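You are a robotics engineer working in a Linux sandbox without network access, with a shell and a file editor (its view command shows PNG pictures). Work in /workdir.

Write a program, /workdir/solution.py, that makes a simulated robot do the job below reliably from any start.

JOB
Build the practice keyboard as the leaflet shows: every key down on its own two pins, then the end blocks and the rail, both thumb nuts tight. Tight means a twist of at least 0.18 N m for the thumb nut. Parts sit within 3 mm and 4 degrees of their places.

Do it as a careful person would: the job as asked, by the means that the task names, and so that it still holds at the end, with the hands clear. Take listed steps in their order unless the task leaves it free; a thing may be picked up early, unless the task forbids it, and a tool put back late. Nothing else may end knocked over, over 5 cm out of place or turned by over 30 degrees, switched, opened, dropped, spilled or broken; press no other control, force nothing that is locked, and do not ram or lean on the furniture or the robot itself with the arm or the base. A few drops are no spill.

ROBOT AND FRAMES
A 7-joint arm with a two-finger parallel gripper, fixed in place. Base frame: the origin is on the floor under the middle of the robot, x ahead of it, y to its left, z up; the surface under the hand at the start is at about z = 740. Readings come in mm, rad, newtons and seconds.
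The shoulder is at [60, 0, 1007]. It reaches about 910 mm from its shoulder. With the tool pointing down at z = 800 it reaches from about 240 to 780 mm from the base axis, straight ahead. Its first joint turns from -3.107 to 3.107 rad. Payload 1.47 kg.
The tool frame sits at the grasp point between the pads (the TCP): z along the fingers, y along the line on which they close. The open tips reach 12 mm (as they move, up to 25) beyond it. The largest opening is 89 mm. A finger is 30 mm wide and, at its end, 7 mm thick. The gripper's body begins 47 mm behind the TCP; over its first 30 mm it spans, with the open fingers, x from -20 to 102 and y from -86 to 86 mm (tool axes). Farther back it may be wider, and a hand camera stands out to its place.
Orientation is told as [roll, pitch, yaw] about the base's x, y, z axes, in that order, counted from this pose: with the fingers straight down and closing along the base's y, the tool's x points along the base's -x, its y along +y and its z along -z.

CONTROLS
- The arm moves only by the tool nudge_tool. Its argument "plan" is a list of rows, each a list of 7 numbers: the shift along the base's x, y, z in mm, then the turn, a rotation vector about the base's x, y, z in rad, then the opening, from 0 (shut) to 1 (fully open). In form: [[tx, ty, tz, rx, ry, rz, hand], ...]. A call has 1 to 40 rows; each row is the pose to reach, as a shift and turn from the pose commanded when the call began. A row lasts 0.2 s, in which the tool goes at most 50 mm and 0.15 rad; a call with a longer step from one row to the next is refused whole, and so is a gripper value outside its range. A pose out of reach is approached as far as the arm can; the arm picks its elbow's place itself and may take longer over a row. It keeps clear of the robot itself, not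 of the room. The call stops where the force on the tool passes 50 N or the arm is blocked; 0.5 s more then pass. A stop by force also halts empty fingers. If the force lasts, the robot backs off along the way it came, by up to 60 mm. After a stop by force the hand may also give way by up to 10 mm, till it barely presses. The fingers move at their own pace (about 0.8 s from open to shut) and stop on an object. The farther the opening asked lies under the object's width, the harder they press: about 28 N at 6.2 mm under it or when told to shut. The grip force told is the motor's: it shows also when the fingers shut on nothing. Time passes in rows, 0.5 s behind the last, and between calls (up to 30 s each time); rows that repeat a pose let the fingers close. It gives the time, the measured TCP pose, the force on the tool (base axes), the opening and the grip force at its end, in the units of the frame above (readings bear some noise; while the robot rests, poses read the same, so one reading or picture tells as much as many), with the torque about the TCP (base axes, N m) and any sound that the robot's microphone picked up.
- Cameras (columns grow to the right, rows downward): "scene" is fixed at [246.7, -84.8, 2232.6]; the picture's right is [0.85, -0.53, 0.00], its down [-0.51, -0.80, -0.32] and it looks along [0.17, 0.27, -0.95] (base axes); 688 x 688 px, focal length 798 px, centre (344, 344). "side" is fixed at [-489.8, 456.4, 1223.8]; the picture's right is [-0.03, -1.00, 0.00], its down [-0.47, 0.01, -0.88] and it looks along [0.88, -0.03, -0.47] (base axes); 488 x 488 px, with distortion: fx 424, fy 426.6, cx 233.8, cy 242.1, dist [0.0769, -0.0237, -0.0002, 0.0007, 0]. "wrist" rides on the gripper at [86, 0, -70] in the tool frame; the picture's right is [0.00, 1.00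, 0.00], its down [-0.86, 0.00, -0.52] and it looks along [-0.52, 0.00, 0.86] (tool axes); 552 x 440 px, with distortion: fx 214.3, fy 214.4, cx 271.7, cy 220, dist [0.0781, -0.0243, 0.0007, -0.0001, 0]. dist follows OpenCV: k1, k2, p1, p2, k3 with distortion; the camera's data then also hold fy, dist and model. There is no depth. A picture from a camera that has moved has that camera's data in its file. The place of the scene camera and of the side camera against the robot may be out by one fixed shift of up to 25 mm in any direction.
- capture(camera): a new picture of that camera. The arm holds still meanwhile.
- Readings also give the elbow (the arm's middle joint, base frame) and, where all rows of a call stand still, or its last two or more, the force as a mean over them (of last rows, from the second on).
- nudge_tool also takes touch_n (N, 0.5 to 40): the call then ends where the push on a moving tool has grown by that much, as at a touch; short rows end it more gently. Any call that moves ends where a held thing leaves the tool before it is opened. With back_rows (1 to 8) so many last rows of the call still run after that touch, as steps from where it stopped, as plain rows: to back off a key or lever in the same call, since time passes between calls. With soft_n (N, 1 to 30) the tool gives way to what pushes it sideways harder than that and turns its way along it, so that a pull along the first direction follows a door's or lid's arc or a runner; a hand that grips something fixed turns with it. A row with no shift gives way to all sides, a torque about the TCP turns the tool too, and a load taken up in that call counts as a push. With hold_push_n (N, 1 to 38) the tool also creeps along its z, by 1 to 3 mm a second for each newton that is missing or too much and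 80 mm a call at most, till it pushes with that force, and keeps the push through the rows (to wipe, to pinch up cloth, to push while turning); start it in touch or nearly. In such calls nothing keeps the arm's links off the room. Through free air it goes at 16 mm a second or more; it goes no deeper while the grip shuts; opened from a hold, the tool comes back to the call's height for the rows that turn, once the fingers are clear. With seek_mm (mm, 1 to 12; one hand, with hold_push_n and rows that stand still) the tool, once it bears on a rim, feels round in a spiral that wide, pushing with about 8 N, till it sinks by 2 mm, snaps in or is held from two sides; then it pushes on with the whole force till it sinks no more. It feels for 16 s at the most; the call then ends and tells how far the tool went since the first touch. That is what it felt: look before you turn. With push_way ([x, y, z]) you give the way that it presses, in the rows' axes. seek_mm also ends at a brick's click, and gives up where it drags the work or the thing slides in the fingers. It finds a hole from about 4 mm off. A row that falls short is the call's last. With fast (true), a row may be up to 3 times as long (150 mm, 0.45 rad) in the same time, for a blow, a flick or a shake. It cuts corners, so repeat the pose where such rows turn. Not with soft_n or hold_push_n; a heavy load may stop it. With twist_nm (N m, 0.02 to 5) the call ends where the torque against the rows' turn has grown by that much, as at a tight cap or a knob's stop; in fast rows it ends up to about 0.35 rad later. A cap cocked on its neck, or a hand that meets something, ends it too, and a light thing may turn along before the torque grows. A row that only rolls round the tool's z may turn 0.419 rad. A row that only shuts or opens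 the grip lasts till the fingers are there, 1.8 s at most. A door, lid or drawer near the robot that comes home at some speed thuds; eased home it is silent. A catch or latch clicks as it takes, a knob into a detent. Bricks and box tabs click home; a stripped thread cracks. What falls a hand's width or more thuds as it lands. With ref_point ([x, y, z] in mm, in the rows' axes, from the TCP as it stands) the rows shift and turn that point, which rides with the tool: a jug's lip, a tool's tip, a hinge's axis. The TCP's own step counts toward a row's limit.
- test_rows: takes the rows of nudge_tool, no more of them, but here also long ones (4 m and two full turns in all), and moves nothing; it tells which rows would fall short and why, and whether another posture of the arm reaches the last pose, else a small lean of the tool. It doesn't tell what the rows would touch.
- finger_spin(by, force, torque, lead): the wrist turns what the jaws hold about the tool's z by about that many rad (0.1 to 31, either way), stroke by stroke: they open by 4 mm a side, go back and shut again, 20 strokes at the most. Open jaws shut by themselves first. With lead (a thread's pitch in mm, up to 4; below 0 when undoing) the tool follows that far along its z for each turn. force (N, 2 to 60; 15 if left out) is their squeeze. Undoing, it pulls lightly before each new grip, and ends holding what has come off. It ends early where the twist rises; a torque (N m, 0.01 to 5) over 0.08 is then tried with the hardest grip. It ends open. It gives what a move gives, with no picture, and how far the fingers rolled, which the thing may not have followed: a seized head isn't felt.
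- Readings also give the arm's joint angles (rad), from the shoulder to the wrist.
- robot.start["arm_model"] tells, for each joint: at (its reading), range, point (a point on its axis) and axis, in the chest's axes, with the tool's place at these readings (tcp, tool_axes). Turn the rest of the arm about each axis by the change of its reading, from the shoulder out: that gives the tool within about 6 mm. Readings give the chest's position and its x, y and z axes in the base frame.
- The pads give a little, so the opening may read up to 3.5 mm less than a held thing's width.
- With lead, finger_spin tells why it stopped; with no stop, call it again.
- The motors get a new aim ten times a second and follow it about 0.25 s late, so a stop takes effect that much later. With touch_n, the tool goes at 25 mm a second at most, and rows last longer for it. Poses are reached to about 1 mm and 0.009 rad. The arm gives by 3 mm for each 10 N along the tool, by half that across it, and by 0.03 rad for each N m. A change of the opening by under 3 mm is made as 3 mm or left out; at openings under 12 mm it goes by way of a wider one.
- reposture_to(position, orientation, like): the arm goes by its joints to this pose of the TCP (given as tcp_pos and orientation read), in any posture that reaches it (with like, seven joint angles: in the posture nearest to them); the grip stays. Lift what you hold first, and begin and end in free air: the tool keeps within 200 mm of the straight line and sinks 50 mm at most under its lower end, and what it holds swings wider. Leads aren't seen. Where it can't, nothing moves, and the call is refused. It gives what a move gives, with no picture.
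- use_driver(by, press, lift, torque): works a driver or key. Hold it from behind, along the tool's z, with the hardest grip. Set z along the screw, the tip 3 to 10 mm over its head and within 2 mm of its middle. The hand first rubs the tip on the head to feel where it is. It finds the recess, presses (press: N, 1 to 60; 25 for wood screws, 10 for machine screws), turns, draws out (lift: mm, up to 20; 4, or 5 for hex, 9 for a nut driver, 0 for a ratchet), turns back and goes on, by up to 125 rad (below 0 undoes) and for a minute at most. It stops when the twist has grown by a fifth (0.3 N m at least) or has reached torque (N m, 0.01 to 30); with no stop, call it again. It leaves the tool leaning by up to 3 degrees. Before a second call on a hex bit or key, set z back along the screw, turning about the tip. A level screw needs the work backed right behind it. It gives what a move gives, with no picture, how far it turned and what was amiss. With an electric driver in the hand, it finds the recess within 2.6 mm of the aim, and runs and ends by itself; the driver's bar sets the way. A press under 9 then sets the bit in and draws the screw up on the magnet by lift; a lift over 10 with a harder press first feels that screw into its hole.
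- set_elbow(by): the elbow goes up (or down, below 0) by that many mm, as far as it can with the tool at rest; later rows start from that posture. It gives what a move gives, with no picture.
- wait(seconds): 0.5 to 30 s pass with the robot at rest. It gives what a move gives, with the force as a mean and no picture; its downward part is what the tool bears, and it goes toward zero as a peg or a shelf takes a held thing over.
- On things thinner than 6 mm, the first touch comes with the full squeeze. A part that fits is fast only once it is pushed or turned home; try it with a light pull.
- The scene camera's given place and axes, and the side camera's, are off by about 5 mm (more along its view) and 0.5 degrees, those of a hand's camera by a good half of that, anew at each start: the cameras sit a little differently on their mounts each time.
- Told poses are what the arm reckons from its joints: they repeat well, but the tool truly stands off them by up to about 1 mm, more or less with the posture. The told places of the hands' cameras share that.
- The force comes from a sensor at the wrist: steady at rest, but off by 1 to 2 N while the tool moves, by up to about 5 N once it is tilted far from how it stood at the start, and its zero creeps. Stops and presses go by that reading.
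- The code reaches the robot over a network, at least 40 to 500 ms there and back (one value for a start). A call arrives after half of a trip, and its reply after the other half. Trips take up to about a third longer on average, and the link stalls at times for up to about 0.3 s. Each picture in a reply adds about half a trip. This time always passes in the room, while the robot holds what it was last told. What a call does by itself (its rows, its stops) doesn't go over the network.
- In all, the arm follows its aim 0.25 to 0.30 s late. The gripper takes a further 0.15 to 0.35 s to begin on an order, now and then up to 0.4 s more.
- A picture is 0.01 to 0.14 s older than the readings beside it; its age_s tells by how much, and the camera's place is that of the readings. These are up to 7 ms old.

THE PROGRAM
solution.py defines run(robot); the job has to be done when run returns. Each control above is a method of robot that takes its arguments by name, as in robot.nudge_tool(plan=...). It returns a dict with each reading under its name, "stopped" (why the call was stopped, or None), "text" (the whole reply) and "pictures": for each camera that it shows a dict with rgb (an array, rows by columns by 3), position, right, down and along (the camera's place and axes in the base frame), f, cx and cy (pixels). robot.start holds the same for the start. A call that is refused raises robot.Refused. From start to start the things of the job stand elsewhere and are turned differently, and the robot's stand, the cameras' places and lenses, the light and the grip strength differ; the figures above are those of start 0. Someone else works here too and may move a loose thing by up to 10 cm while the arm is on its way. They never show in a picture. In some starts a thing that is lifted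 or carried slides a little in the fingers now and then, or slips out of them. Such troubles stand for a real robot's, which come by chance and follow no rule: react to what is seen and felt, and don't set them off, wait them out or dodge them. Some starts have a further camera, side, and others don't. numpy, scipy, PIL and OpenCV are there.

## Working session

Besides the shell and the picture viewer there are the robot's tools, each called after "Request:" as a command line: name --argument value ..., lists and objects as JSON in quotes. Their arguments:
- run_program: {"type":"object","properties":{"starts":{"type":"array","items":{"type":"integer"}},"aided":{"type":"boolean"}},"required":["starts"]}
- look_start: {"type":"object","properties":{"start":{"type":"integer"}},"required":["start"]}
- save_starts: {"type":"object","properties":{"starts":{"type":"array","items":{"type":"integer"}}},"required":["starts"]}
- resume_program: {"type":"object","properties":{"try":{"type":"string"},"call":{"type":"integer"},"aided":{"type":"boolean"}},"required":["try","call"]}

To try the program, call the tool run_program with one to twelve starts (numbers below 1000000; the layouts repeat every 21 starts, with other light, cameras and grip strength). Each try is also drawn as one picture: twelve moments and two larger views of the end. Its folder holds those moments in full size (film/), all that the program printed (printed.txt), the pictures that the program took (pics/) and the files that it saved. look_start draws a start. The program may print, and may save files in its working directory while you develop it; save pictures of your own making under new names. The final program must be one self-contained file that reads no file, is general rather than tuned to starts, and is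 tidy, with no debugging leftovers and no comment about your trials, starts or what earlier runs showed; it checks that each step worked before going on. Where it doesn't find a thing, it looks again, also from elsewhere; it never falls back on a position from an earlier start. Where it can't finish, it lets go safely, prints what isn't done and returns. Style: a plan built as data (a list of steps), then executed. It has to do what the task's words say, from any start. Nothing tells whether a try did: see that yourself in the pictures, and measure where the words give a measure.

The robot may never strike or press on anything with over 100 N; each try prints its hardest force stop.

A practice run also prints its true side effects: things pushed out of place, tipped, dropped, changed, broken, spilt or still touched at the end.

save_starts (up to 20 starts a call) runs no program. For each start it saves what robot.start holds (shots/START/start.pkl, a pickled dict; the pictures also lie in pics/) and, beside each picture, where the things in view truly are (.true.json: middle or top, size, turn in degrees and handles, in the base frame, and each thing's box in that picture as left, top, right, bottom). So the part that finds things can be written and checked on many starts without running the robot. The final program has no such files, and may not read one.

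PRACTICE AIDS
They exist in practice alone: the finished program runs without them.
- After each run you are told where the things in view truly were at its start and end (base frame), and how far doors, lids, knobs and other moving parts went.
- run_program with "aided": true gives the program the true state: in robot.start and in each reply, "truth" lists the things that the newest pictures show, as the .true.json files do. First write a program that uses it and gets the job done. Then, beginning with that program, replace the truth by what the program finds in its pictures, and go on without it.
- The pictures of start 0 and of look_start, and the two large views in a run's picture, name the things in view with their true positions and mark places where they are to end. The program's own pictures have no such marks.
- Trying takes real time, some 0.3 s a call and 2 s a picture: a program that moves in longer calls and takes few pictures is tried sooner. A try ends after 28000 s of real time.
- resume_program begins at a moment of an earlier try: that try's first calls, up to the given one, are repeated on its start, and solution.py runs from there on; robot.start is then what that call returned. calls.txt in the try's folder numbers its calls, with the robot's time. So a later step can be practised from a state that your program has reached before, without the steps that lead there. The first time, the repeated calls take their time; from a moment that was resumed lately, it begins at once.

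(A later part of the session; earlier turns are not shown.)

```bash
cd /workdir; cat src/4_build.py; cat dev/debug.py dev/build.py
```

```text
# ---------------------------------------------------------------------------- the work

NOMINAL_TABLE = 740.0
TRAVEL_HEIGHT = 135.0           # of the TCP over the table: what it holds clears the studs
HOLD = pose(turn=(0, 0, -np.pi / 2)) @ DOWN                 # the tool on a part, camera to the rear
ON_TABLE = (6, 6, 1.0, 0.3, 0.3, 5)                         # how far a pose may be off, as for nudged()
IN_JAWS = (0.8, 4, 2, 4, 0.7, 1)
NUT_PITCH, NUT_TORQUE = 1.0, 0.26


def grip_on(shape):
    """The tool's pose in the frame of a part that it holds for fitting."""
    return pose((0, shape.grip_y, shape.grip_z + tip_depth(shape.width))) @ HOLD


@dataclass(eq=False)
class Step:
    name: str
    shape: Shape
    seat: np.ndarray            # the part's pose on the key bed
    pin_top: float              # the highest thing that it goes on to
    under_fingers: float        # the highest thing that the finger tips come down over


class Builder:
    def __init__(self, robot):
        self.robot, self.arm = robot, Arm(robot)
        self.kinematics = self.arm.kinematics
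        pictures = robot.start["pictures"]
        self.green = {name: table_colour(pictures[name]["rgb"]) for name in ("scene", "wrist")}
        self.scene_camera = told_pose(pictures["scene"])
        self.mount = CAMERA_MOUNT
        self.level = NOMINAL_TABLE
        self.bed = self.leaflet = None
        self.loose = []                                     # (shape, pose) of parts seen on the table
        self.done = []                                      # steps whose parts are on the bed
        self.held = None                                    # (shape, its pose in the tool frame)

    # ------------------------------------------------------------------ looking

    def scene_view(self):
        picture = self.robot.capture(camera="scene")["pictures"]["scene"]
        return View(picture, self.scene_camera, self.green["scene"])

    def wrist_view(self):
        picture = self.robot.capture(camera="wrist")["pictures"]["wrist"]
        tool = told_pose(picture) @ inv(CAMERA_MOUNT)       # its axes are told more finely than the tool's
        tool[:3, 3] = self.arm.tool[:3, 3]
        self.arm.tool = tool
        view = View(picture, tool @ self.mount, self.green["wrist"], tool)
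        view.solids.append((tool, hand_boxes(self.arm.opening)))
        return view

    def aimed_at(self, point, twist, lean, distance):
        """The tool pose from which the wrist camera looks at the point, or None if it can't be had."""
        bearing = self.kinematics.polar(pose(point))[0]
        tool = self.kinematics.from_polar(bearing, 0, 0, twist) @ pose(turn=(0, lean, 0))
        tool[:3, 3] += point - apply(tool @ self.mount, (0, 0, distance))
        return tool if tool[2, 3] > self.level + 110 and self.can_take(tool) else None

    def lookouts(self):
        """Goes to one high place over the table after another, to see it from elsewhere."""
        middle = self.kinematics.polar(pose(np.r_[self.table.mean(0), 0]))[0]
        for swing, radius in ((0.75, 380), (-0.75, 380), (0, 330), (0.75, 600), (-0.75, 600), (0.35, 480), (-0.35, 480)):
            tool = self.kinematics.from_polar(middle + swing, radius, self.level + 310, lean_y=-0.45)
            if self.can_take(tool):
                self.travel(tool)
                yield

    def survey(self):
        """Finds the leaflet and the key bed, and calibrates both cameras on the bed."""
        scene = self.scene_view()
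        self.table = table_spots(scene, self.level)
        best, places = 0, self.lookouts()
        while True:
            score, leaflet = find_leaflet(scene, self.level, self.table[(self.table % 24 == 8).all(1)])
            if score > max(best, 0.7):
                best, self.leaflet = score, leaflet
            beds = search(scene, KEY_BED, self.level, self.table)
            if beds and best > 0.88:
                break
            if next(places, "none left"):
                if beds:
                    break
                raise Trouble("the key bed is not to be seen")
            scene = self.scene_view()
        self.bed = beds[0][1]
        self.calibrate_wrist()
        seen = flat(*beds[0][1][:3, 3], yaw_of(beds[0][1]))
        rough = self.bed @ inv(seen) @ scene.camera

        def arrange(x):
            scene.camera = self.bed @ nudged(x) @ inv(self.bed) @ rough
            return self.bed

        adjust([scene], KEY_BED, arrange, (5, 5, 20, 0.8, 0.8, 2), (4, 2.5, 1.5))
        self.scene_camera = scene.camera
        self.table = table_spots(scene, self.level)
        score, leaflet = find_leaflet(scene, self.level, self.table[(self.table % 24 == 8).all(1)])
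        if score > 0.7:
            self.leaflet = leaflet
        self.remember(scene, self.table)

    def spot_bed(self, view, within):
        """The key bed's pose by a search of a wrist view, or None."""
        spots = self.bed[:2, 3] + lattice(*[np.arange(-within, within + 1, 5)] * 2)
        for level in self.level + np.array([0, 15, -15, 30, -30, 50, -50]):
            for _, T in search(view, KEY_BED, level, spots)[:1]:
                T, share = refine(view, KEY_BED, T, (8, 8, 12, 0.7, 0.7, 4), (10, 6, 4, 2.5, 1.5))
                if share > 0.5:
                    return T
        return None

    def calibrate_wrist(self):
        """Finds how the wrist camera sits on the hand, and the bed's pose, from several sides."""
        views, seen = [], []
        for twist, lean in ((-2.3, 0), (-1.3, 0.45), (-0.4, -0.1), (0.4, 0.4), (1.3, 0), (2.3, 0.45)):
            aims = (self.aimed_at(apply(self.bed, (0, 0, BOARD_TOP)), twist, lean, distance)
                    for distance in range(210, 400, 20))
            tool = next((aim for aim in aims if aim is not None), None)
            if tool is None:
                continue
            self.travel(tool)
            view = self.wrist_view()
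            bed = self.spot_bed(view, 150)
            if bed is not None:
                self.bed = flat(*bed[:3, 3], yaw_of(bed))
                views.append(view)
                seen.append(inv(view.camera) @ bed)
        if len(views) < 4:
            raise Trouble("the wrist camera does not see the key bed well enough")
        rough = self.bed

        def arrange(x):
            for view in views:
                view.camera = view.tool @ CAMERA_MOUNT @ nudged(x[:6])
            return rough @ nudged(np.r_[x[6:9], 0, 0, x[9]])

        def mismatch(x):
            bed, corners = arrange(x), KEY_BED.body(300)
            return np.r_[np.concatenate([(apply(view.camera @ T, corners) - apply(bed, corners)).ravel()
                                         for view, T in zip(views, seen)]), x[:6] / 3]

        guess = least_squares(mismatch, np.zeros(10), loss="soft_l1").x
        self.bed, x, share = adjust(views, KEY_BED, lambda x: arrange(guess + x),
                                    (3, 3, 3, 0.5, 0.5, 0.5, 3, 3, 3, 1), (4, 2.5, 1.5, 1.5))
        if share < 0.5:
            raise Trouble("the wrist camera's views of the key bed do not agree")
        self.mount = CAMERA_MOUNT @ nudged((guess + x)[:6])
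        self.level = self.bed[2, 3]

    def on_bed(self, T, margin=0):
        x, y, _ = np.abs(apply(inv(self.bed), T[:3, 3]))
        return x < 130 + margin and y < 103 + margin

    def remember(self, view, spots, shapes=None):
        """Notes the loose parts that the view shows, in place of older sightings of them."""
        shapes = shapes or [*WHITE_KEYS.values(), BLACK_KEY, END_BLOCK, RAIL, THUMB_NUT]
        found = [(shape, T) for shape, T in find_parts(view, shapes, self.level, spots) if not self.on_bed(T)]
        self.loose = found + [(shape, T) for shape, T in self.loose if all(apart(T, new) > 20 for _, new in found)]

    def sightings(self, shape):
        """Where a part of this shape was seen; when these give out, it looks again and from elsewhere."""
        def noted():
            while any(kind is shape for kind, _ in self.loose):
                index = min((i for i, (kind, _) in enumerate(self.loose) if kind is shape),
                            key=lambda i: apart(self.loose[i][1], self.bed))
                yield self.loose.pop(index)[1]

        yield from noted()
        self.remember(self.scene_view(), self.table)
        yield from noted()
        for _ in self.lookouts():
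            self.remember(self.scene_view(), self.table)
            yield from noted()
        for _ in self.lookouts():
            self.remember(self.wrist_view(), self.table, [shape])
            yield from noted()

    def measure_loose(self, view, shape, near):
        """The exact pose of the part that lies nearest to a sighting, or None."""
        spots = near[:2, 3] + lattice(*[np.arange(-180, 181, 3)] * 2)
        found = [(kind, T) for kind, T in find_parts(view, [shape], self.level, spots) if not self.on_bed(T)]
        for T in sorted((T for kind, T in found if kind is shape), key=lambda T: apart(T, near)):
            ways = [T, T @ flat(0, 0, 0, np.pi)] if shape is END_BLOCK else [T]
            fits = [refine(view, shape, way, ON_TABLE) for way in ways]
            if shape is END_BLOCK:
                bore = np.array(disc(0, 58.1, 31, 2))
                fits.sort(key=lambda fit: -view.chance_at("hole", apply(fit[0], bore)).mean())
            T, share = fits[0]
            if share > 0.45:
                return flat(*T[:2, 3], self.level, yaw_of(T))
        return None

    def measure_held(self, view):
        """Measures how the part sits between the fingers; tells whether that is known now."""
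        shape, guess = self.held
        starts = [(0, 0, 0)] + [tuple(s) for s in lattice((0, -7, 7, -14, 14), (0, -4), (0, -0.08, 0.08, -0.2, 0.2))[1:]]
        best, best_share = guess, 0
        for along, up, pitch in starts:
            T, share = refine(view, shape, view.tool @ guess @ pose((0, along, up), (pitch, 0, 0)), IN_JAWS,
                              (9, 5, 2.5, 1.5, 1.5))
            marks = np.isin(shape.rim_colour, ("hole",)) & view.shows(apply(T, shape.rim))
            if share > best_share:
                best, best_share = inv(view.tool) @ T, share
            if best_share > 0.6:
                break
        self.held = shape, best
        return best_share > 0.4

    def measure_bed(self, view):
        """Follows the key bed, which is loose and may have been shifted."""
        if self.held:
            view.solids.append((view.tool @ self.held[1], [np.add(box, (-2, 2) * 3) for box in self.held[0].boxes]))
        view.solids += [(self.bed @ step.seat, [np.add(box, (-1, 1) * 3) for box in step.shape.boxes]) for step in self.done]
        for reaches in ((4, 2.5, 1.5, 1.5), (16, 10, 6, 4, 2.5, 1.5)):
            T, share = refine(view, KEY_BED, self.bed, (3, 3, 0.7, 0.05, 0.05, 1.5), reaches)
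            if share > 0.5:
                self.bed = flat(*T[:3, 3], yaw_of(T))
                return True
        return False

    # ------------------------------------------------------------------ getting about

    def clearance(self, points):
        """How far the points stay from the leaflet."""
        if self.leaflet is None:
            return np.inf
        x, y, z = apply(inv(self.leaflet), points).T
        before = (z * LEAFLET_RUN - y * LEAFLET_RISE) / np.hypot(LEAFLET_RUN, LEAFLET_RISE)
        return np.max([np.abs(x) - LEAFLET_HALF, before, z - LEAFLET_RISE, y - LEAFLET_RUN - 60], axis=0).min()

    def can_take(self, tool, opening=FULL_OPENING, margin=15):
        """Whether the arm reaches the pose and stays clear of the leaflet in it."""
        if self.clearance(apply(tool, hand_points(opening))) < margin:
            return False
        joints = self.kinematics.solve(tool)
        if joints is None:
            return False
        elbow, wrist = self.kinematics.forward(joints)[1][[3, 5]]
        return self.clearance(np.linspace(elbow, wrist, 6)) > 75

    def travel(self, target):
        """Takes the tool, and what it holds, to the pose by the shortest way that is free."""
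        points = hand_points(FULL_OPENING if not self.held else self.arm.opening)
        if self.held:
            points = np.vstack([points, apply(self.held[1], self.held[0].body())])
        wanted = min(25, *(self.clearance(apply(T, points)) - 3 for T in (self.arm.tool, target)))
        for extra, inward in ((0, 0), (0, 40), (0, 100), (60, 0), (60, 100), (0, 200), (0, 400), (200, 0), (200, 200)):
            poses = self.arm.path(target, self.level + TRAVEL_HEIGHT + extra, inward)
            if all(self.clearance(apply(T, points)) > wanted and self.kinematics.spare_reach(T) > 2 for T in poses):
                break
        else:
            raise Trouble("no free way was found")
        if not self.arm.follow(poses):
            raise Trouble(f"the way was cut short: {self.arm.reply['stopped'] or 'out of reach'}")
        self.arm.lift_elbow()

    # ------------------------------------------------------------------ picking up

    def over(self, grip):
        return raised(grip, self.level + TRAVEL_HEIGHT - grip[2, 3])

    def plain_grip(self, shape, T):
        """The upright grip that a part is fitted with, as the part's pose turned to suit it; or None."""
        turns = {RAIL: (0, np.pi), THUMB_NUT: np.arange(0, 2 * np.pi, np.pi / 8)}.get(shape, (0,))
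        ways = [T @ flat(0, 0, 0, turn) for turn in turns]
        ways.sort(key=lambda way: abs(self.kinematics.polar(way @ HOLD)[3]))
        return next((way for way in ways if self.can_take(way @ grip_on(shape), shape.width + 14, 8)
                     and self.can_take(self.over(way @ grip_on(shape)), margin=8)), None)

    def examine(self, shape, T):
        """Looks closely at a sighting; gives the part's exact pose, or None if it isn't there."""
        self.arm.aim_jaws(FULL_OPENING)
        for _ in range(3):
            way = self.plain_grip(shape, T)
            if way is not None:
                tool = self.over(way @ grip_on(shape))
            else:
                aims = (self.aimed_at(T[:3, 3], twist, lean, distance) for distance in (240, 300, 380)
                        for twist, lean in ((0, 0.55), (0, 0.8), (0, 1.0), (2.7, 0), (-2.7, 0), (1.6, 0), (-1.6, 0)))
                tool = next((aim for aim in aims if aim is not None), None)
                if tool is None:
                    return None
            self.travel(tool)
            found = self.measure_loose(self.wrist_view(), shape, T)
            if found is None or apart(found, T) < 20 and (shape is not END_BLOCK or found[:2, 1] @ T[:2, 1] > 0):
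                return found
            T = found
        return T

    def locate(self, shape):
        for sighting in self.sightings(shape):
            T = self.examine(shape, sighting)
            if T is not None:
                return T
        raise Trouble(f"no {shape.name} is to be seen on the table")

    def take(self, shape, T, grip, width):
        """Closes the jaws on the part at T with the tool at grip, and lifts it."""
        self.arm.aim_jaws(width + 12)
        self.travel(self.over(grip))
        self.arm.move(raised(grip, 28), step=25)
        if not self.arm.line(grip, 7, touch_n=6):
            raise Trouble("the fingers met something on their way down")
        self.arm.jaws(0)
        self.held = shape, inv(grip) @ T
        self.held[1][:3, 3] += (inv(grip)[:3, :3] @ (grip - self.arm.tool)[:3, 3]) * (1, 0, 1)
        if abs(self.arm.opening - width + 1.5) > 4:
            raise Trouble(f"the grip is {self.arm.opening:.0f} mm wide instead of {width:.0f}")
        self.arm.move(raised(self.arm.tool, 10), step=5)
        self.arm.rise_to(self.level + TRAVEL_HEIGHT, 25)

    def pick(self, shape):
        T = self.locate(shape)
        way = self.plain_grip(shape, T)
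        if way is None:
            raise Trouble("far")
        self.take(shape, way, way @ grip_on(shape), shape.width)
        if not self.measure_held(self.wrist_view()):
            raise Trouble("it is not to be seen between the fingers")

    # ------------------------------------------------------------------ fitting

    def tool_for(self, step, height):
        """The tool's pose that has the held part over its seat with its underside at this height."""
        seat = step.seat.copy()
        seat[2, 3] = height
        return self.bed @ seat @ inv(self.held[1])

    def line_up(self, step, height):
        """Brings the held part exactly over its pins, measuring both in one picture."""
        for _ in range(4):
            view = self.wrist_view()
            if not self.measure_held(view):
                raise Trouble("it is not to be seen between the fingers")
            if not self.measure_bed(view):
                raise Trouble("the key bed is not where it was")
            target = self.tool_for(step, height)
            ends = apply(self.held[1], [(0, y * step.shape.half_length, 0) for y in (-0.9, 0.9)])
            miss = norm((apply(target, ends) - apply(self.arm.tool, ends))[:, :2], axis=1).max()
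            if miss < 0.7:
                return
            self.arm.move(raised(target, 2), target, step=10)

    def fit(self, step):
        shape, hover = step.shape, step.pin_top + 5
        if shape is RAIL or shape is THUMB_NUT:
            turns = (0, np.pi) if shape is RAIL else np.arange(0, 2 * np.pi, np.pi / 2)
            seats = [step.seat @ flat(0, 0, 0, turn) for turn in turns]
            step.seat = min(seats, key=lambda seat: abs(self.kinematics.polar(self.bed @ seat @ HOLD)[3]))
        self.travel(self.tool_for(step, max(hover + 15, STUD_TOP + 8)))
        self.line_up_coarse = None
        self.arm.move(self.tool_for(step, hover), step=10)
        self.line_up(step, hover)
        tips = apply(inv(self.held[1]), finger_tips(self.arm.opening))[:, 2].min()
        release = max(step.seat[2, 3] + 0.5, step.under_fingers + 1.5 - tips)
        if shape is THUMB_NUT:
            release = STUD_TOP - 8
        self.arm.move(self.tool_for(step, hover - 2.5), step=5)
        self.arm.line(self.tool_for(step, release), 1.2, touch_n=4)
        reached = apply(inv(self.bed) @ self.arm.tool, self.held[1][:3, 3])[2]
        print(step.name, "reached", round(reached, 1), "of", round(release, 1), self.arm.reply["ft_force"], self.arm.reply["ft_torque"], self.arm.reply["stopped"])
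        if shape is THUMB_NUT:
            for _ in range(8):
                self.arm.note(self.robot.finger_spin(by=31, torque=NUT_TORQUE, lead=NUT_PITCH))
                print(self.arm.reply["text"])
        else:
            self.arm.jaws(shape.width + 5)
        self.held = None
        self.arm.move(raised(self.arm.tool, 20), step=10)
        self.arm.aim_jaws(FULL_OPENING)
        self.arm.rise_to(self.level + TRAVEL_HEIGHT)
        view = self.wrist_view()
        T, share = refine(view, shape, self.bed @ step.seat, (2, 2, 4, 3, 1, 2))
        off = inv(self.bed @ step.seat) @ T
        print("   seated", np.round(off[:3, 3], 1), np.round(np.degrees(turn_of(off)), 2), round(share, 2))
        self.done.append(step)


def key_step(name, shape, x, under_fingers):
    rear_hole = shape.half_length - 12
    return Step(name, shape, flat(x, REAR_PIN_Y - rear_hole, FELT_TOP), REAR_PIN_TOP, under_fingers)


def make_plan():
    """The leaflet's steps, in its order."""
    keys_top, black_top, blocks_top = FELT_TOP + 20, FELT_TOP + 31.2, BOARD_TOP + 31
    white = zip(WHITE_KEYS.values(), (-87.1, -58.75, -30.4, -16.95, 10.07, 36.93, 63.9, 82.25))
    black = zip(("C", "D", "F", "G", "A"), (-72.85, -44.65, -3.36, 23.5, 50.36))
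    sides = (("left", -STUD_X), ("right", STUD_X))
    return [
        *(key_step(f"key {key.name}", key, x, keys_top if key.name in ("F", "high C") else FELT_TOP) for key, x in white),
        *(key_step(f"key {name} sharp", BLACK_KEY, x, keys_top) for name, x in black),
        *(Step(f"{side} end block", END_BLOCK, flat(x, 0.1, BOARD_TOP), STUD_TOP, keys_top) for side, x in sides),
        Step("rail", RAIL, flat(0, STUD_Y, blocks_top, np.pi / 2), STUD_TOP, black_top),
        *(Step(f"{side} thumb nut", THUMB_NUT, flat(x, STUD_Y, blocks_top + 12), STUD_TOP, blocks_top + 12)
          for side, x in sides),
    ]


def run(robot):
    builder = Builder(robot)
    builder.survey()
    for step in make_plan():
        builder.pick(step.shape)
        builder.fit(step)


# ---- development patches (not part of the final program)
import pickle as _pk, os as _os, sys as _sys
_N=[0]; _ARM=[None]
_adjust=adjust
def adjust(views,shape,arrange,spread,reaches):
    T,x,share=_adjust(views,shape,arrange,spread,reaches)
    who=_sys._getframe(1).f_code.co_name
    if who=='refine': who=_sys._getframe(2).f_code.co_name
    v=views[0]
    print('      fit',getattr(v,'n',-1),who,shape.name,np.round(x,2).tolist(),round(share,2))
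    v.__dict__.setdefault('fits',[]).append((who,shape.name,T,share))
    _dump(v)
    return T,x,share
def _dump(v):
    if hasattr(v,'n'):
        _pk.dump(dict(pic=v.pic,camera=v.camera,tool=v.tool,green=v.green,solids=v.solids,fits=getattr(v,'fits',[]),bed=getattr(_B[0],'bed',None),level=getattr(_B[0],'level',None)),open(f'v{v.n:03d}.pkl','wb'))
_init=View.__init__
def _vinit(self,picture,camera,green,tool=None):
    _init(self,picture,camera,green,tool); _N[0]+=1; self.n=_N[0]; self.green=green
    self.pic={k:v for k,v in picture.items() if k!='rgb'}; self.pic['jpg']=cv2.imencode('.png',picture['rgb'])[1]; _dump(self)
View.__init__=_vinit
_B=[None]; _binit=Builder.__init__
def _b(self,robot): _B[0]=self; _binit(self,robot)
Builder.__init__=_b
_note=Arm.note
def _n(self,r):
    _note(self,r)
    std=('clock','tcp_pos','orientation','ft_','gripper_w','finger_f','joint','elbow','chest')
    extra=[l for l in r['text'].split('\n') if not l.startswith(std)]
    if r['stopped'] or extra: print('      !',r['clock'],_sys._getframe(2).f_code.co_name,r['stopped'],extra,np.round(r['tcp_pos'],1),r['ft_force'],r['gripper_width'])
Arm.note=_n
_ti=Trouble.__init__
def _t(self,*a): _ti(self,*a); print('      TROUBLE',a,_B[0].arm.reply['clock'] if _B[0] else '')
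Trouble.__init__=_t
import sys,glob
s=''.join(open(f).read() for f in sorted(glob.glob('/workdir/src/*.py')))
for a in sys.argv[1:]: s+=open(f'/workdir/dev/{a}.py').read()
open('/workdir/solution.py','w').write(s)
compile(s,'s','exec')
```

```bash
cd /workdir; ls runs; cat runs/005_start16/printed.txt | cut -c1-260 | tail -70; cat dev/show.py dev/truth.py dev/mont.py
```

```text
003_start0
004_start16
005_start16
      ! 56.4 line stopped in row 24: the force on the tool changed by as much as was asked; the commanded pose now lies on the row's line, as far along as the tool got ["stopped in row 24: the force on the tool changed by as much as was asked; the commanded po
key C reached 23.7 of 22.5 [0.1, 0.0, -0.1] [0.01, 0.04, 0.0] stopped in row 24: the force on the tool changed by as much as was asked; the commanded pose now lies on the row's line, as far along as the tool got
      ! 58.0 jaws None ['mean force: [0.09, -0.17, 0.13]'] [501.1 105.6 795.4] [0.2, -0.2, -0.1] 18.0
      fit 12 fit C [0.05, 0.29, 0.69, 1.12, 0.02, 0.44] 1.0
   seated [0.1 0.3 0.7] [0.64 0.01 0.25] 1.0
      ! 65.1 travel None ['mean force: [-0.16, -0.34, -0.03]'] [ 240.5 -169.9  874.4] [0.3, -0.2, -0.1] 88.8
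      fit 13 measure_loose D [-0.56, -0.03, 0.74, 0.19, -0.0, 0.16] 1.0
      ! 67.6 travel None ['mean force: [0.25, -0.06, -0.07]'] [ 240.5 -169.9  874.4] [0.3, -0.1, -0.1] 24.0
      ! 72.5 jaws None ['mean force: [0.19, -0.09, 0.1]'] [ 240.8 -169.2  773.2] [0.1, -0.2, -0.1] 12.4
      fit 14 measure_held D [-0.07, 0.1, 1.02, 0.46, -0.04, -0.01] 0.99
      fit 15 measure_held D [0.06, -0.01, 0.03, -0.0, -0.05, 0.07] 0.99
      fit 15 measure_bed key bed [-0.1, -0.03, -0.4, 0.04, -0.01, 0.1] 0.95
      fit 16 measure_held D [0.01, 0.01, 0.02, 0.01, -0.06, 0.0] 0.99
      fit 16 measure_bed key bed [0.2, 0.23, 0.11, 0.03, -0.01, 0.03] 0.95
      fit 17 measure_held D [0.02, -0.1, 0.31, -0.61, -0.02, 0.03] 0.98
      fit 17 measure_bed key bed [-0.08, -0.14, -0.21, 0.03, -0.01, -0.08] 0.95
      fit 18 measure_held D [-0.01, 0.1, -0.32, 0.61, -0.06, -0.03] 0.99
      fit 18 measure_bed key bed [0.11, 0.09, 0.21, 0.03, -0.01, 0.03] 0.94
      ! 89.9 line stopped in row 8: the force on the tool changed by as much as was asked; the commanded pose now lies on the row's line, as far along as the tool got ["stopped in row 8: the force on the tool changed by as much as was asked; the commanded pose
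key D reached 44.0 of 22.5 [0.2, -0.2, -0.5] [0.03, 0.03, 0.0] stopped in row 8: the force on the tool changed by as much as was asked; the commanded pose now lies on the row's line, as far along as the tool got
      ! 91.7 jaws None ['mean force: [0.22, -0.21, -0.23]'] [499.5  77.4 816.7] [0.2, -0.1, 0.0] 17.6
      fit 19 fit D [-0.53, 0.25, 1.05, 0.72, -0.09, -0.39] 0.98
   seated [-0.5  0.2  1. ] [ 0.41 -0.05 -0.22] 0.98
      ! 98.6 travel None ['mean force: [-0.35, -0.54, -0.14]'] [ 365.7 -292.2  873.7] [0.1, -0.1, -0.1] 88.8
      fit 20 measure_loose E [-0.17, -0.38, 0.7, 0.27, -0.01, -0.01] 1.0
      ! 101.3 travel None ['mean force: [0.15, -0.21, -0.21]'] [ 367.  -290.7  874.9] [0.3, -0.2, -0.1] 24.8
      ! 106.1 jaws None ['mean force: [0.03, -0.19, -0.07]'] [ 365.5 -291.2  773.2] [0.0, -0.3, -0.1] 12.8
      fit 21 measure_held E [-0.08, -0.14, 1.85, -1.68, -0.01, 0.13] 1.0
      fit 22 measure_held E [0.05, 0.33, -0.85, 1.88, -0.02, -0.01] 0.99
      fit 22 measure_bed key bed [0.13, -0.38, -0.4, 0.02, -0.02, 0.16] 0.89
      fit 23 measure_held E [0.0, -0.31, 0.88, -1.85, 0.0, 0.01] 0.98
      fit 23 measure_bed key bed [-0.17, 0.3, 0.09, 0.03, -0.03, -0.05] 0.91
      fit 24 measure_held E [0.0, 0.38, -0.86, 1.94, -0.06, -0.04] 0.99
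      fit 24 measure_bed key bed [-0.16, 0.03, -0.14, 0.03, -0.03, -0.01] 0.84
      ! 123.9 line stopped in row 24: the force on the tool changed by as much as was asked; the commanded pose now lies on the row's line, as far along as the tool got ["stopped in row 24: the force on the tool changed by as much as was asked; the commanded p
key E reached 23.2 of 22.5 [-0.7, -0.1, 0.2] [0.02, -0.01, 0.01] stopped in row 24: the force on the tool changed by as much as was asked; the commanded pose now lies on the row's line, as far along as the tool got
      ! 125.5 jaws None ['mean force: [-0.06, -1.02, 0.1]'] [498.3  49.  795.2] [0.0, -1.9, 0.3] 17.6
      fit 25 fit E [0.12, 0.7, 1.82, 1.54, -0.06, -0.01] 1.0
   seated [0.1 0.7 1.8] [ 0.88 -0.03 -0.01] 1.0
      ! 132.2 travel None ['mean force: [0.21, -0.04, -0.23]'] [599.8 270.3 874.2] [0.2, -0.3, -0.3] 88.8
      fit 26 measure_loose F [0.85, 0.54, 0.47, 0.24, 0.01, -0.52] 1.0
      ! 134.9 travel None ['mean force: [-0.06, -0.15, -0.03]'] [601.7 269.4 873.7] [0.0, -0.1, 0.0] 24.4
      ! 139.8 jaws None ['mean force: [0.22, -0.29, -0.1]'] [601.7 269.5 777.8] [0.4, -0.3, -0.1] 12.4
      fit 27 measure_held F [0.1, -0.31, 1.48, -0.43, 0.02, 0.3] 0.99
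      fit 28 measure_held F [-0.09, 0.15, -0.52, 0.99, -0.01, -0.16] 0.96
      fit 28 measure_bed key bed [0.13, -0.12, 0.14, 0.04, -0.02, 0.07] 0.89
      ! 151.1 line stopped in row 6: the force on the tool changed by as much as was asked; the commanded pose now lies on the row's line, as far along as the tool got ["stopped in row 6: the force on the tool changed by as much as was asked; the commanded pos
key F reached 45.9 of 30.7 [-0.5, -0.2, 0.0] [0.05, -0.02, 0.02] stopped in row 6: the force on the tool changed by as much as was asked; the commanded pose now lies on the row's line, as far along as the tool got
      ! 152.7 jaws None ['mean force: [-0.01, -0.34, -0.09]'] [498.5  35.7 822.8] [0.0, -0.3, -0.2] 17.2
      fit 29 fit F [0.54, 0.4, 1.59, 1.22, 0.03, -0.08] 1.0
   seated [0.5 0.4 1.6] [ 0.7   0.01 -0.05] 1.0
      ! 159.2 travel None ['mean force: [-0.27, -0.04, 0.05]'] [279.6 306.5 873.9] [0.4, -0.2, 0.1] 88.8
      fit 30 measure_loose G [-1.19, -0.31, 0.56, 0.18, 0.0, 1.78] 1.0
      ! 161.7 travel None ['mean force: [0.15, -0.2, -0.01]'] [282.1 305.6 873.9] [0.1, -0.2, 0.1] 24.4
      ! 165.1 line stopped in row 5: the force on the tool changed by as much as was asked; the commanded pose now lies on the row's line, as far along as the tool got ["stopped in row 5: the force on the tool changed by as much as was asked; the commanded pos
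      TROUBLE ('the fingers met something on their way down',) 165.1
Traceback (most recent call last):
  File "solution.py", line 1085, in run
    builder.pick(step.shape)
    ~~~~~~~~~~~~^^^^^^^^^^^^
  File "solution.py", line 998, in pick
    self.take(shape, way, way @ grip_on(shape), shape.width)
    ~~~~~~~~~^^^^^^^^^^^^^^^^^^^^^^^^^^^^^^^^^^^^^^^^^^^^^^^
  File "solution.py", line 984, in take
    raise Trouble("the fingers met something on their way down")
<run_path>.Trouble: the fingers met something on their way down
import sys,pickle,glob; sys.path.insert(0,'/workdir/dev')
exec(''.join(open(f).read() for f in sorted(glob.glob('/workdir/src/*.py'))))
from mont import mont
SH={s.name:s for s in [*WHITE_KEYS.values(),BLACK_KEY,END_BLOCK,RAIL,THUMB_NUT,KEY_BED]}
def rundir(r): return glob.glob(f'/workdir/runs/{int(r):03d}_*')[0]
def loadview(r,n):
    d=pickle.load(open(f'{rundir(r)}/v{int(n):03d}.pkl','rb')); d['pic']['rgb']=cv2.imdecode(d['pic']['jpg'],1)
    v=View(d['pic'],d['camera'],d['green'],d['tool']); v.solids=d['solids']; v.fits=d['fits']; v.bed=d['bed']; v.level=d['level']; return v
def draw(v,fits=None,s=1.5):
    im=cv2.resize(v.image.astype(np.uint8)[:,:,::-1],None,fx=s,fy=s,interpolation=cv2.INTER_CUBIC)
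    for who,name,T,share in ({(f[0],f[1]):f for f in sorted(v.fits,key=lambda f:f[3])}.values() if fits is None else fits):
        sh=SH[name]; keep=v.solids; v.solids=keep[:1] if sh is not KEY_BED else keep
        P,uv,n,c=trace(v,sh,T,2.5); v.solids=keep; e=np.abs(((v.project(apply(T,P))-uv)*n).sum(1))
        for p,k in zip(v.project(apply(T,P)),e): cv2.circle(im,tuple(np.round(((p+.5)*s-.5)*8).astype(int)),6,(255,255,0) if k<.8 else (255,0,255),-1,cv2.LINE_AA,3)
    return im
if __name__=='__main__':
    r=sys.argv[1]; ns=sys.argv[2:]; mont([draw(loadview(r,n),s=1.5 if len(ns)<5 else 1.1) for n in ns],'/workdir/pics/m.png',2 if len(ns)<5 else 3)
import json,glob,pickle,numpy as np
def things(i):
    seen=set();th=[]
    for f in sorted(glob.glob(f'/workdir/shots/{i}/pics/*.true.json')):
        for t in json.load(open(f))['things']:
            k=(t['name'],tuple(t['centre']))
            if k not in seen: seen.add(k); th.append(t)
    return th
def start(i): return pickle.load(open(f'/workdir/shots/{i}/start.pkl','rb'))
import sys,cv2,numpy as np
def mont(ims,out,cols=2,scale=1):
    ims=[cv2.imread(i) if isinstance(i,str) else i for i in ims]
    h=max(i.shape[0] for i in ims); w=max(i.shape[1] for i in ims)
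    ims=[cv2.copyMakeBorder(i,0,h-i.shape[0],0,w-i.shape[1],cv2.BORDER_CONSTANT) for i in ims]
    while len(ims)%cols: ims.append(np.zeros_like(ims[0]))
    m=np.vstack([np.hstack(ims[k:k+cols]) for k in range(0,len(ims),cols)])
    if scale!=1: m=cv2.resize(m,None,fx=scale,fy=scale,interpolation=cv2.INTER_CUBIC if scale>1 else cv2.INTER_AREA)
    cv2.imwrite(out,m)
if __name__=='__main__':
    mont(sys.argv[3:],'/workdir/pics/m.png',int(sys.argv[1]),float(sys.argv[2]))
```

View /workdir/start0/pics/000_scene.png

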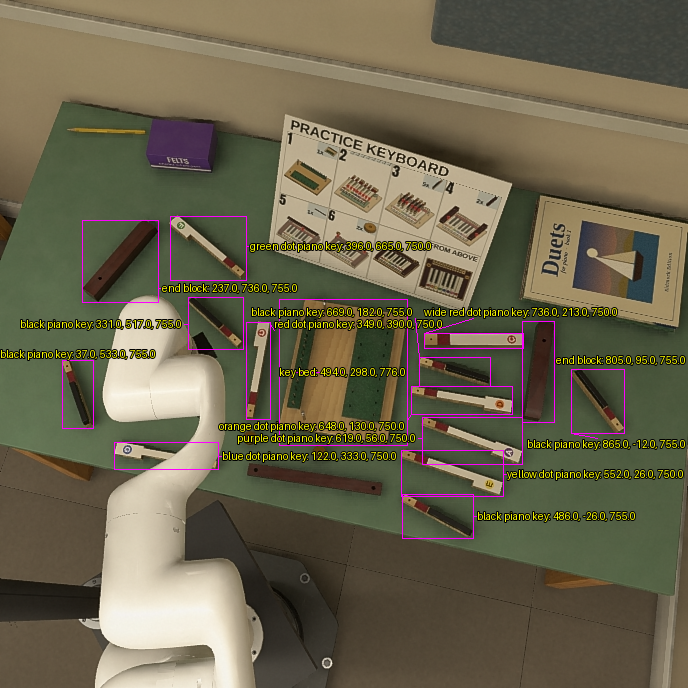

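```bash
cd /workdir; ls runs/005_start16 runs/005_start16/film | head -80; cat runs/005_start16/calls.txt | tail -30 | cut -c1-200; python3 dev/show.py 5 28 29 30 18; head -50 runs/005_start16/printed.txt | cut -c1-200
```

```text
runs/005_start16:
calls.txt
film
film.png
pics
printed.txt
solution.py
v001.pkl
v002.pkl
v003.pkl
v004.pkl
v005.pkl
v006.pkl
v007.pkl
v008.pkl
v009.pkl
v010.pkl
v011.pkl
v012.pkl
v013.pkl
v014.pkl
v015.pkl
v016.pkl
v017.pkl
v018.pkl
v019.pkl
v020.pkl
v021.pkl
v022.pkl
v023.pkl
v024.pkl
v025.pkl
v026.pkl
v027.pkl
v028.pkl
v029.pkl
v030.pkl

runs/005_start16/film:
00_0s.png
01_6s.png
02_21s.png
03_37s.png
04_51s.png
05_65s.png
06_85s.png
07_99s.png
08_113s.png
09_132s.png
10_148s.png
11_165s.png
76 117.2 s capture
77 118.4 s nudge_tool
78 123.9 s nudge_tool
79 125.5 s nudge_tool
80 126.9 s nudge_tool
81 128.6 s nudge_tool
82 128.7 s capture
83 132.2 s nudge_tool
84 132.3 s capture
85 134.9 s nudge_tool
86 136.3 s nudge_tool
87 138.0 s nudge_tool
88 139.8 s nudge_tool
89 141.2 s nudge_tool
90 142.8 s nudge_tool
91 142.8 s capture
92 146.6 s nudge_tool
93 147.9 s nudge_tool
94 148.0 s capture
95 149.2 s nudge_tool
96 151.1 s nudge_tool
97 152.7 s nudge_tool
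98 154.1 s nudge_tool
99 155.6 s nudge_tool
100 155.6 s capture
101 159.2 s nudge_tool
102 159.3 s capture
103 161.7 s nudge_tool
104 163.1 s nudge_tool
105 165.1 s nudge_tool
      fit 2 spot_bed key bed [1.98, -0.7, -1.94, -0.18, -0.28, 1.25] 0.96
      fit 3 spot_bed key bed [0.52, -1.35, -2.89, 0.19, -0.11, 0.97] 0.95
      fit 4 spot_bed key bed [1.63, -3.9, -1.95, -0.32, 0.22, -2.38] 0.85
      fit 5 spot_bed key bed [-1.02, 2.11, -2.59, 0.27, 0.1, -2.0] 0.9
      fit 6 spot_bed key bed [-0.77, 0.63, -2.11, 0.63, 0.07, -1.48] 0.92
      fit 7 spot_bed key bed [-1.53, 1.78, -2.72, 0.43, -0.01, -0.63] 0.91
      fit 2 calibrate_wrist key bed [-0.22, 0.28, -0.65, 0.08, 0.14, -0.62, 0.03, -0.01, 0.48, 0.63] 0.92
      fit 1 survey key bed [0.56, 2.16, -5.41, 0.57, 0.0, -2.4] 0.98
      ! 31.3 travel None ['mean force: [-0.08, -0.05, -0.05]'] [412.3 280.2 874.5] [0.1, -0.3, -0.2] 88.8
      fit 8 measure_loose C [0.77, 1.18, 0.79, 0.26, 0.01, -1.13] 1.0
      ! 33.7 travel None ['mean force: [0.18, -0.21, -0.04]'] [413.5 280.7 873.6] [0.2, -0.1, 0.0] 24.4
      ! 38.4 jaws None ['mean force: [0.01, -0.16, 0.19]'] [413.2 280.5 772.7] [0.0, -0.2, 0.1] 12.8
      fit 9 measure_held C [0.15, -0.65, 1.67, -0.77, -0.01, 0.23] 0.99
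      fit 10 measure_held C [-0.13, -0.07, 0.29, -0.52, -0.03, -0.11] 0.97
      fit 10 measure_bed key bed [-0.05, 0.29, 0.65, 0.03, 0.01, -0.22] 0.92
      fit 11 measure_held C [-0.0, 0.07, -0.03, 0.21, -0.01, 0.01] 0.98
      fit 11 measure_bed key bed [-0.11, -0.09, 0.05, 0.04, 0.02, -0.0] 0.92
      ! 56.4 line stopped in row 24: the force on the tool changed by as much as was asked; the commanded pose now lies on the row's line, as far along as the tool got ["stopped in row 24: the force o
key C reached 23.7 of 22.5 [0.1, 0.0, -0.1] [0.01, 0.04, 0.0] stopped in row 24: the force on the tool changed by as much as was asked; the commanded pose now lies on the row's line, as far along as t
      ! 58.0 jaws None ['mean force: [0.09, -0.17, 0.13]'] [501.1 105.6 795.4] [0.2, -0.2, -0.1] 18.0
      fit 12 fit C [0.05, 0.29, 0.69, 1.12, 0.02, 0.44] 1.0
   seated [0.1 0.3 0.7] [0.64 0.01 0.25] 1.0
      ! 65.1 travel None ['mean force: [-0.16, -0.34, -0.03]'] [ 240.5 -169.9  874.4] [0.3, -0.2, -0.1] 88.8
      fit 13 measure_loose D [-0.56, -0.03, 0.74, 0.19, -0.0, 0.16] 1.0
      ! 67.6 travel None ['mean force: [0.25, -0.06, -0.07]'] [ 240.5 -169.9  874.4] [0.3, -0.1, -0.1] 24.0
      ! 72.5 jaws None ['mean force: [0.19, -0.09, 0.1]'] [ 240.8 -169.2  773.2] [0.1, -0.2, -0.1] 12.4
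      fit 14 measure_held D [-0.07, 0.1, 1.02, 0.46, -0.04, -0.01] 0.99
      fit 15 measure_held D [0.06, -0.01, 0.03, -0.0, -0.05, 0.07] 0.99
      fit 15 measure_bed key bed [-0.1, -0.03, -0.4, 0.04, -0.01, 0.1] 0.95
      fit 16 measure_held D [0.01, 0.01, 0.02, 0.01, -0.06, 0.0] 0.99
      fit 16 measure_bed key bed [0.2, 0.23, 0.11, 0.03, -0.01, 0.03] 0.95
      fit 17 measure_held D [0.02, -0.1, 0.31, -0.61, -0.02, 0.03] 0.98
      fit 17 measure_bed key bed [-0.08, -0.14, -0.21, 0.03, -0.01, -0.08] 0.95
      fit 18 measure_held D [-0.01, 0.1, -0.32, 0.61, -0.06, -0.03] 0.99
      fit 18 measure_bed key bed [0.11, 0.09, 0.21, 0.03, -0.01, 0.03] 0.94
      ! 89.9 line stopped in row 8: the force on the tool changed by as much as was asked; the commanded pose now lies on the row's line, as far along as the tool got ["stopped in row 8: the force on 
key D reached 44.0 of 22.5 [0.2, -0.2, -0.5] [0.03, 0.03, 0.0] stopped in row 8: the force on the tool changed by as much as was asked; the commanded pose now lies on the row's line, as far along as t
      ! 91.7 jaws None ['mean force: [0.22, -0.21, -0.23]'] [499.5  77.4 816.7] [0.2, -0.1, 0.0] 17.6
      fit 19 fit D [-0.53, 0.25, 1.05, 0.72, -0.09, -0.39] 0.98
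   seated [-0.5  0.2  1. ] [ 0.41 -0.05 -0.22] 0.98
      ! 98.6 travel None ['mean force: [-0.35, -0.54, -0.14]'] [ 365.7 -292.2  873.7] [0.1, -0.1, -0.1] 88.8
      fit 20 measure_loose E [-0.17, -0.38, 0.7, 0.27, -0.01, -0.01] 1.0
      ! 101.3 travel None ['mean force: [0.15, -0.21, -0.21]'] [ 367.  -290.7  874.9] [0.3, -0.2, -0.1] 24.8
      ! 106.1 jaws None ['mean force: [0.03, -0.19, -0.07]'] [ 365.5 -291.2  773.2] [0.0, -0.3, -0.1] 12.8
      fit 21 measure_held E [-0.08, -0.14, 1.85, -1.68, -0.01, 0.13] 1.0
      fit 22 measure_held E [0.05, 0.33, -0.85, 1.88, -0.02, -0.01] 0.99
      fit 22 measure_bed key bed [0.13, -0.38, -0.4, 0.02, -0.02, 0.16] 0.89
      fit 23 measure_held E [0.0, -0.31, 0.88, -1.85, 0.0, 0.01] 0.98
      fit 23 measure_bed key bed [-0.17, 0.3, 0.09, 0.03, -0.03, -0.05] 0.91
      fit 24 measure_held E [0.0, 0.38, -0.86, 1.94, -0.06, -0.04] 0.99
```

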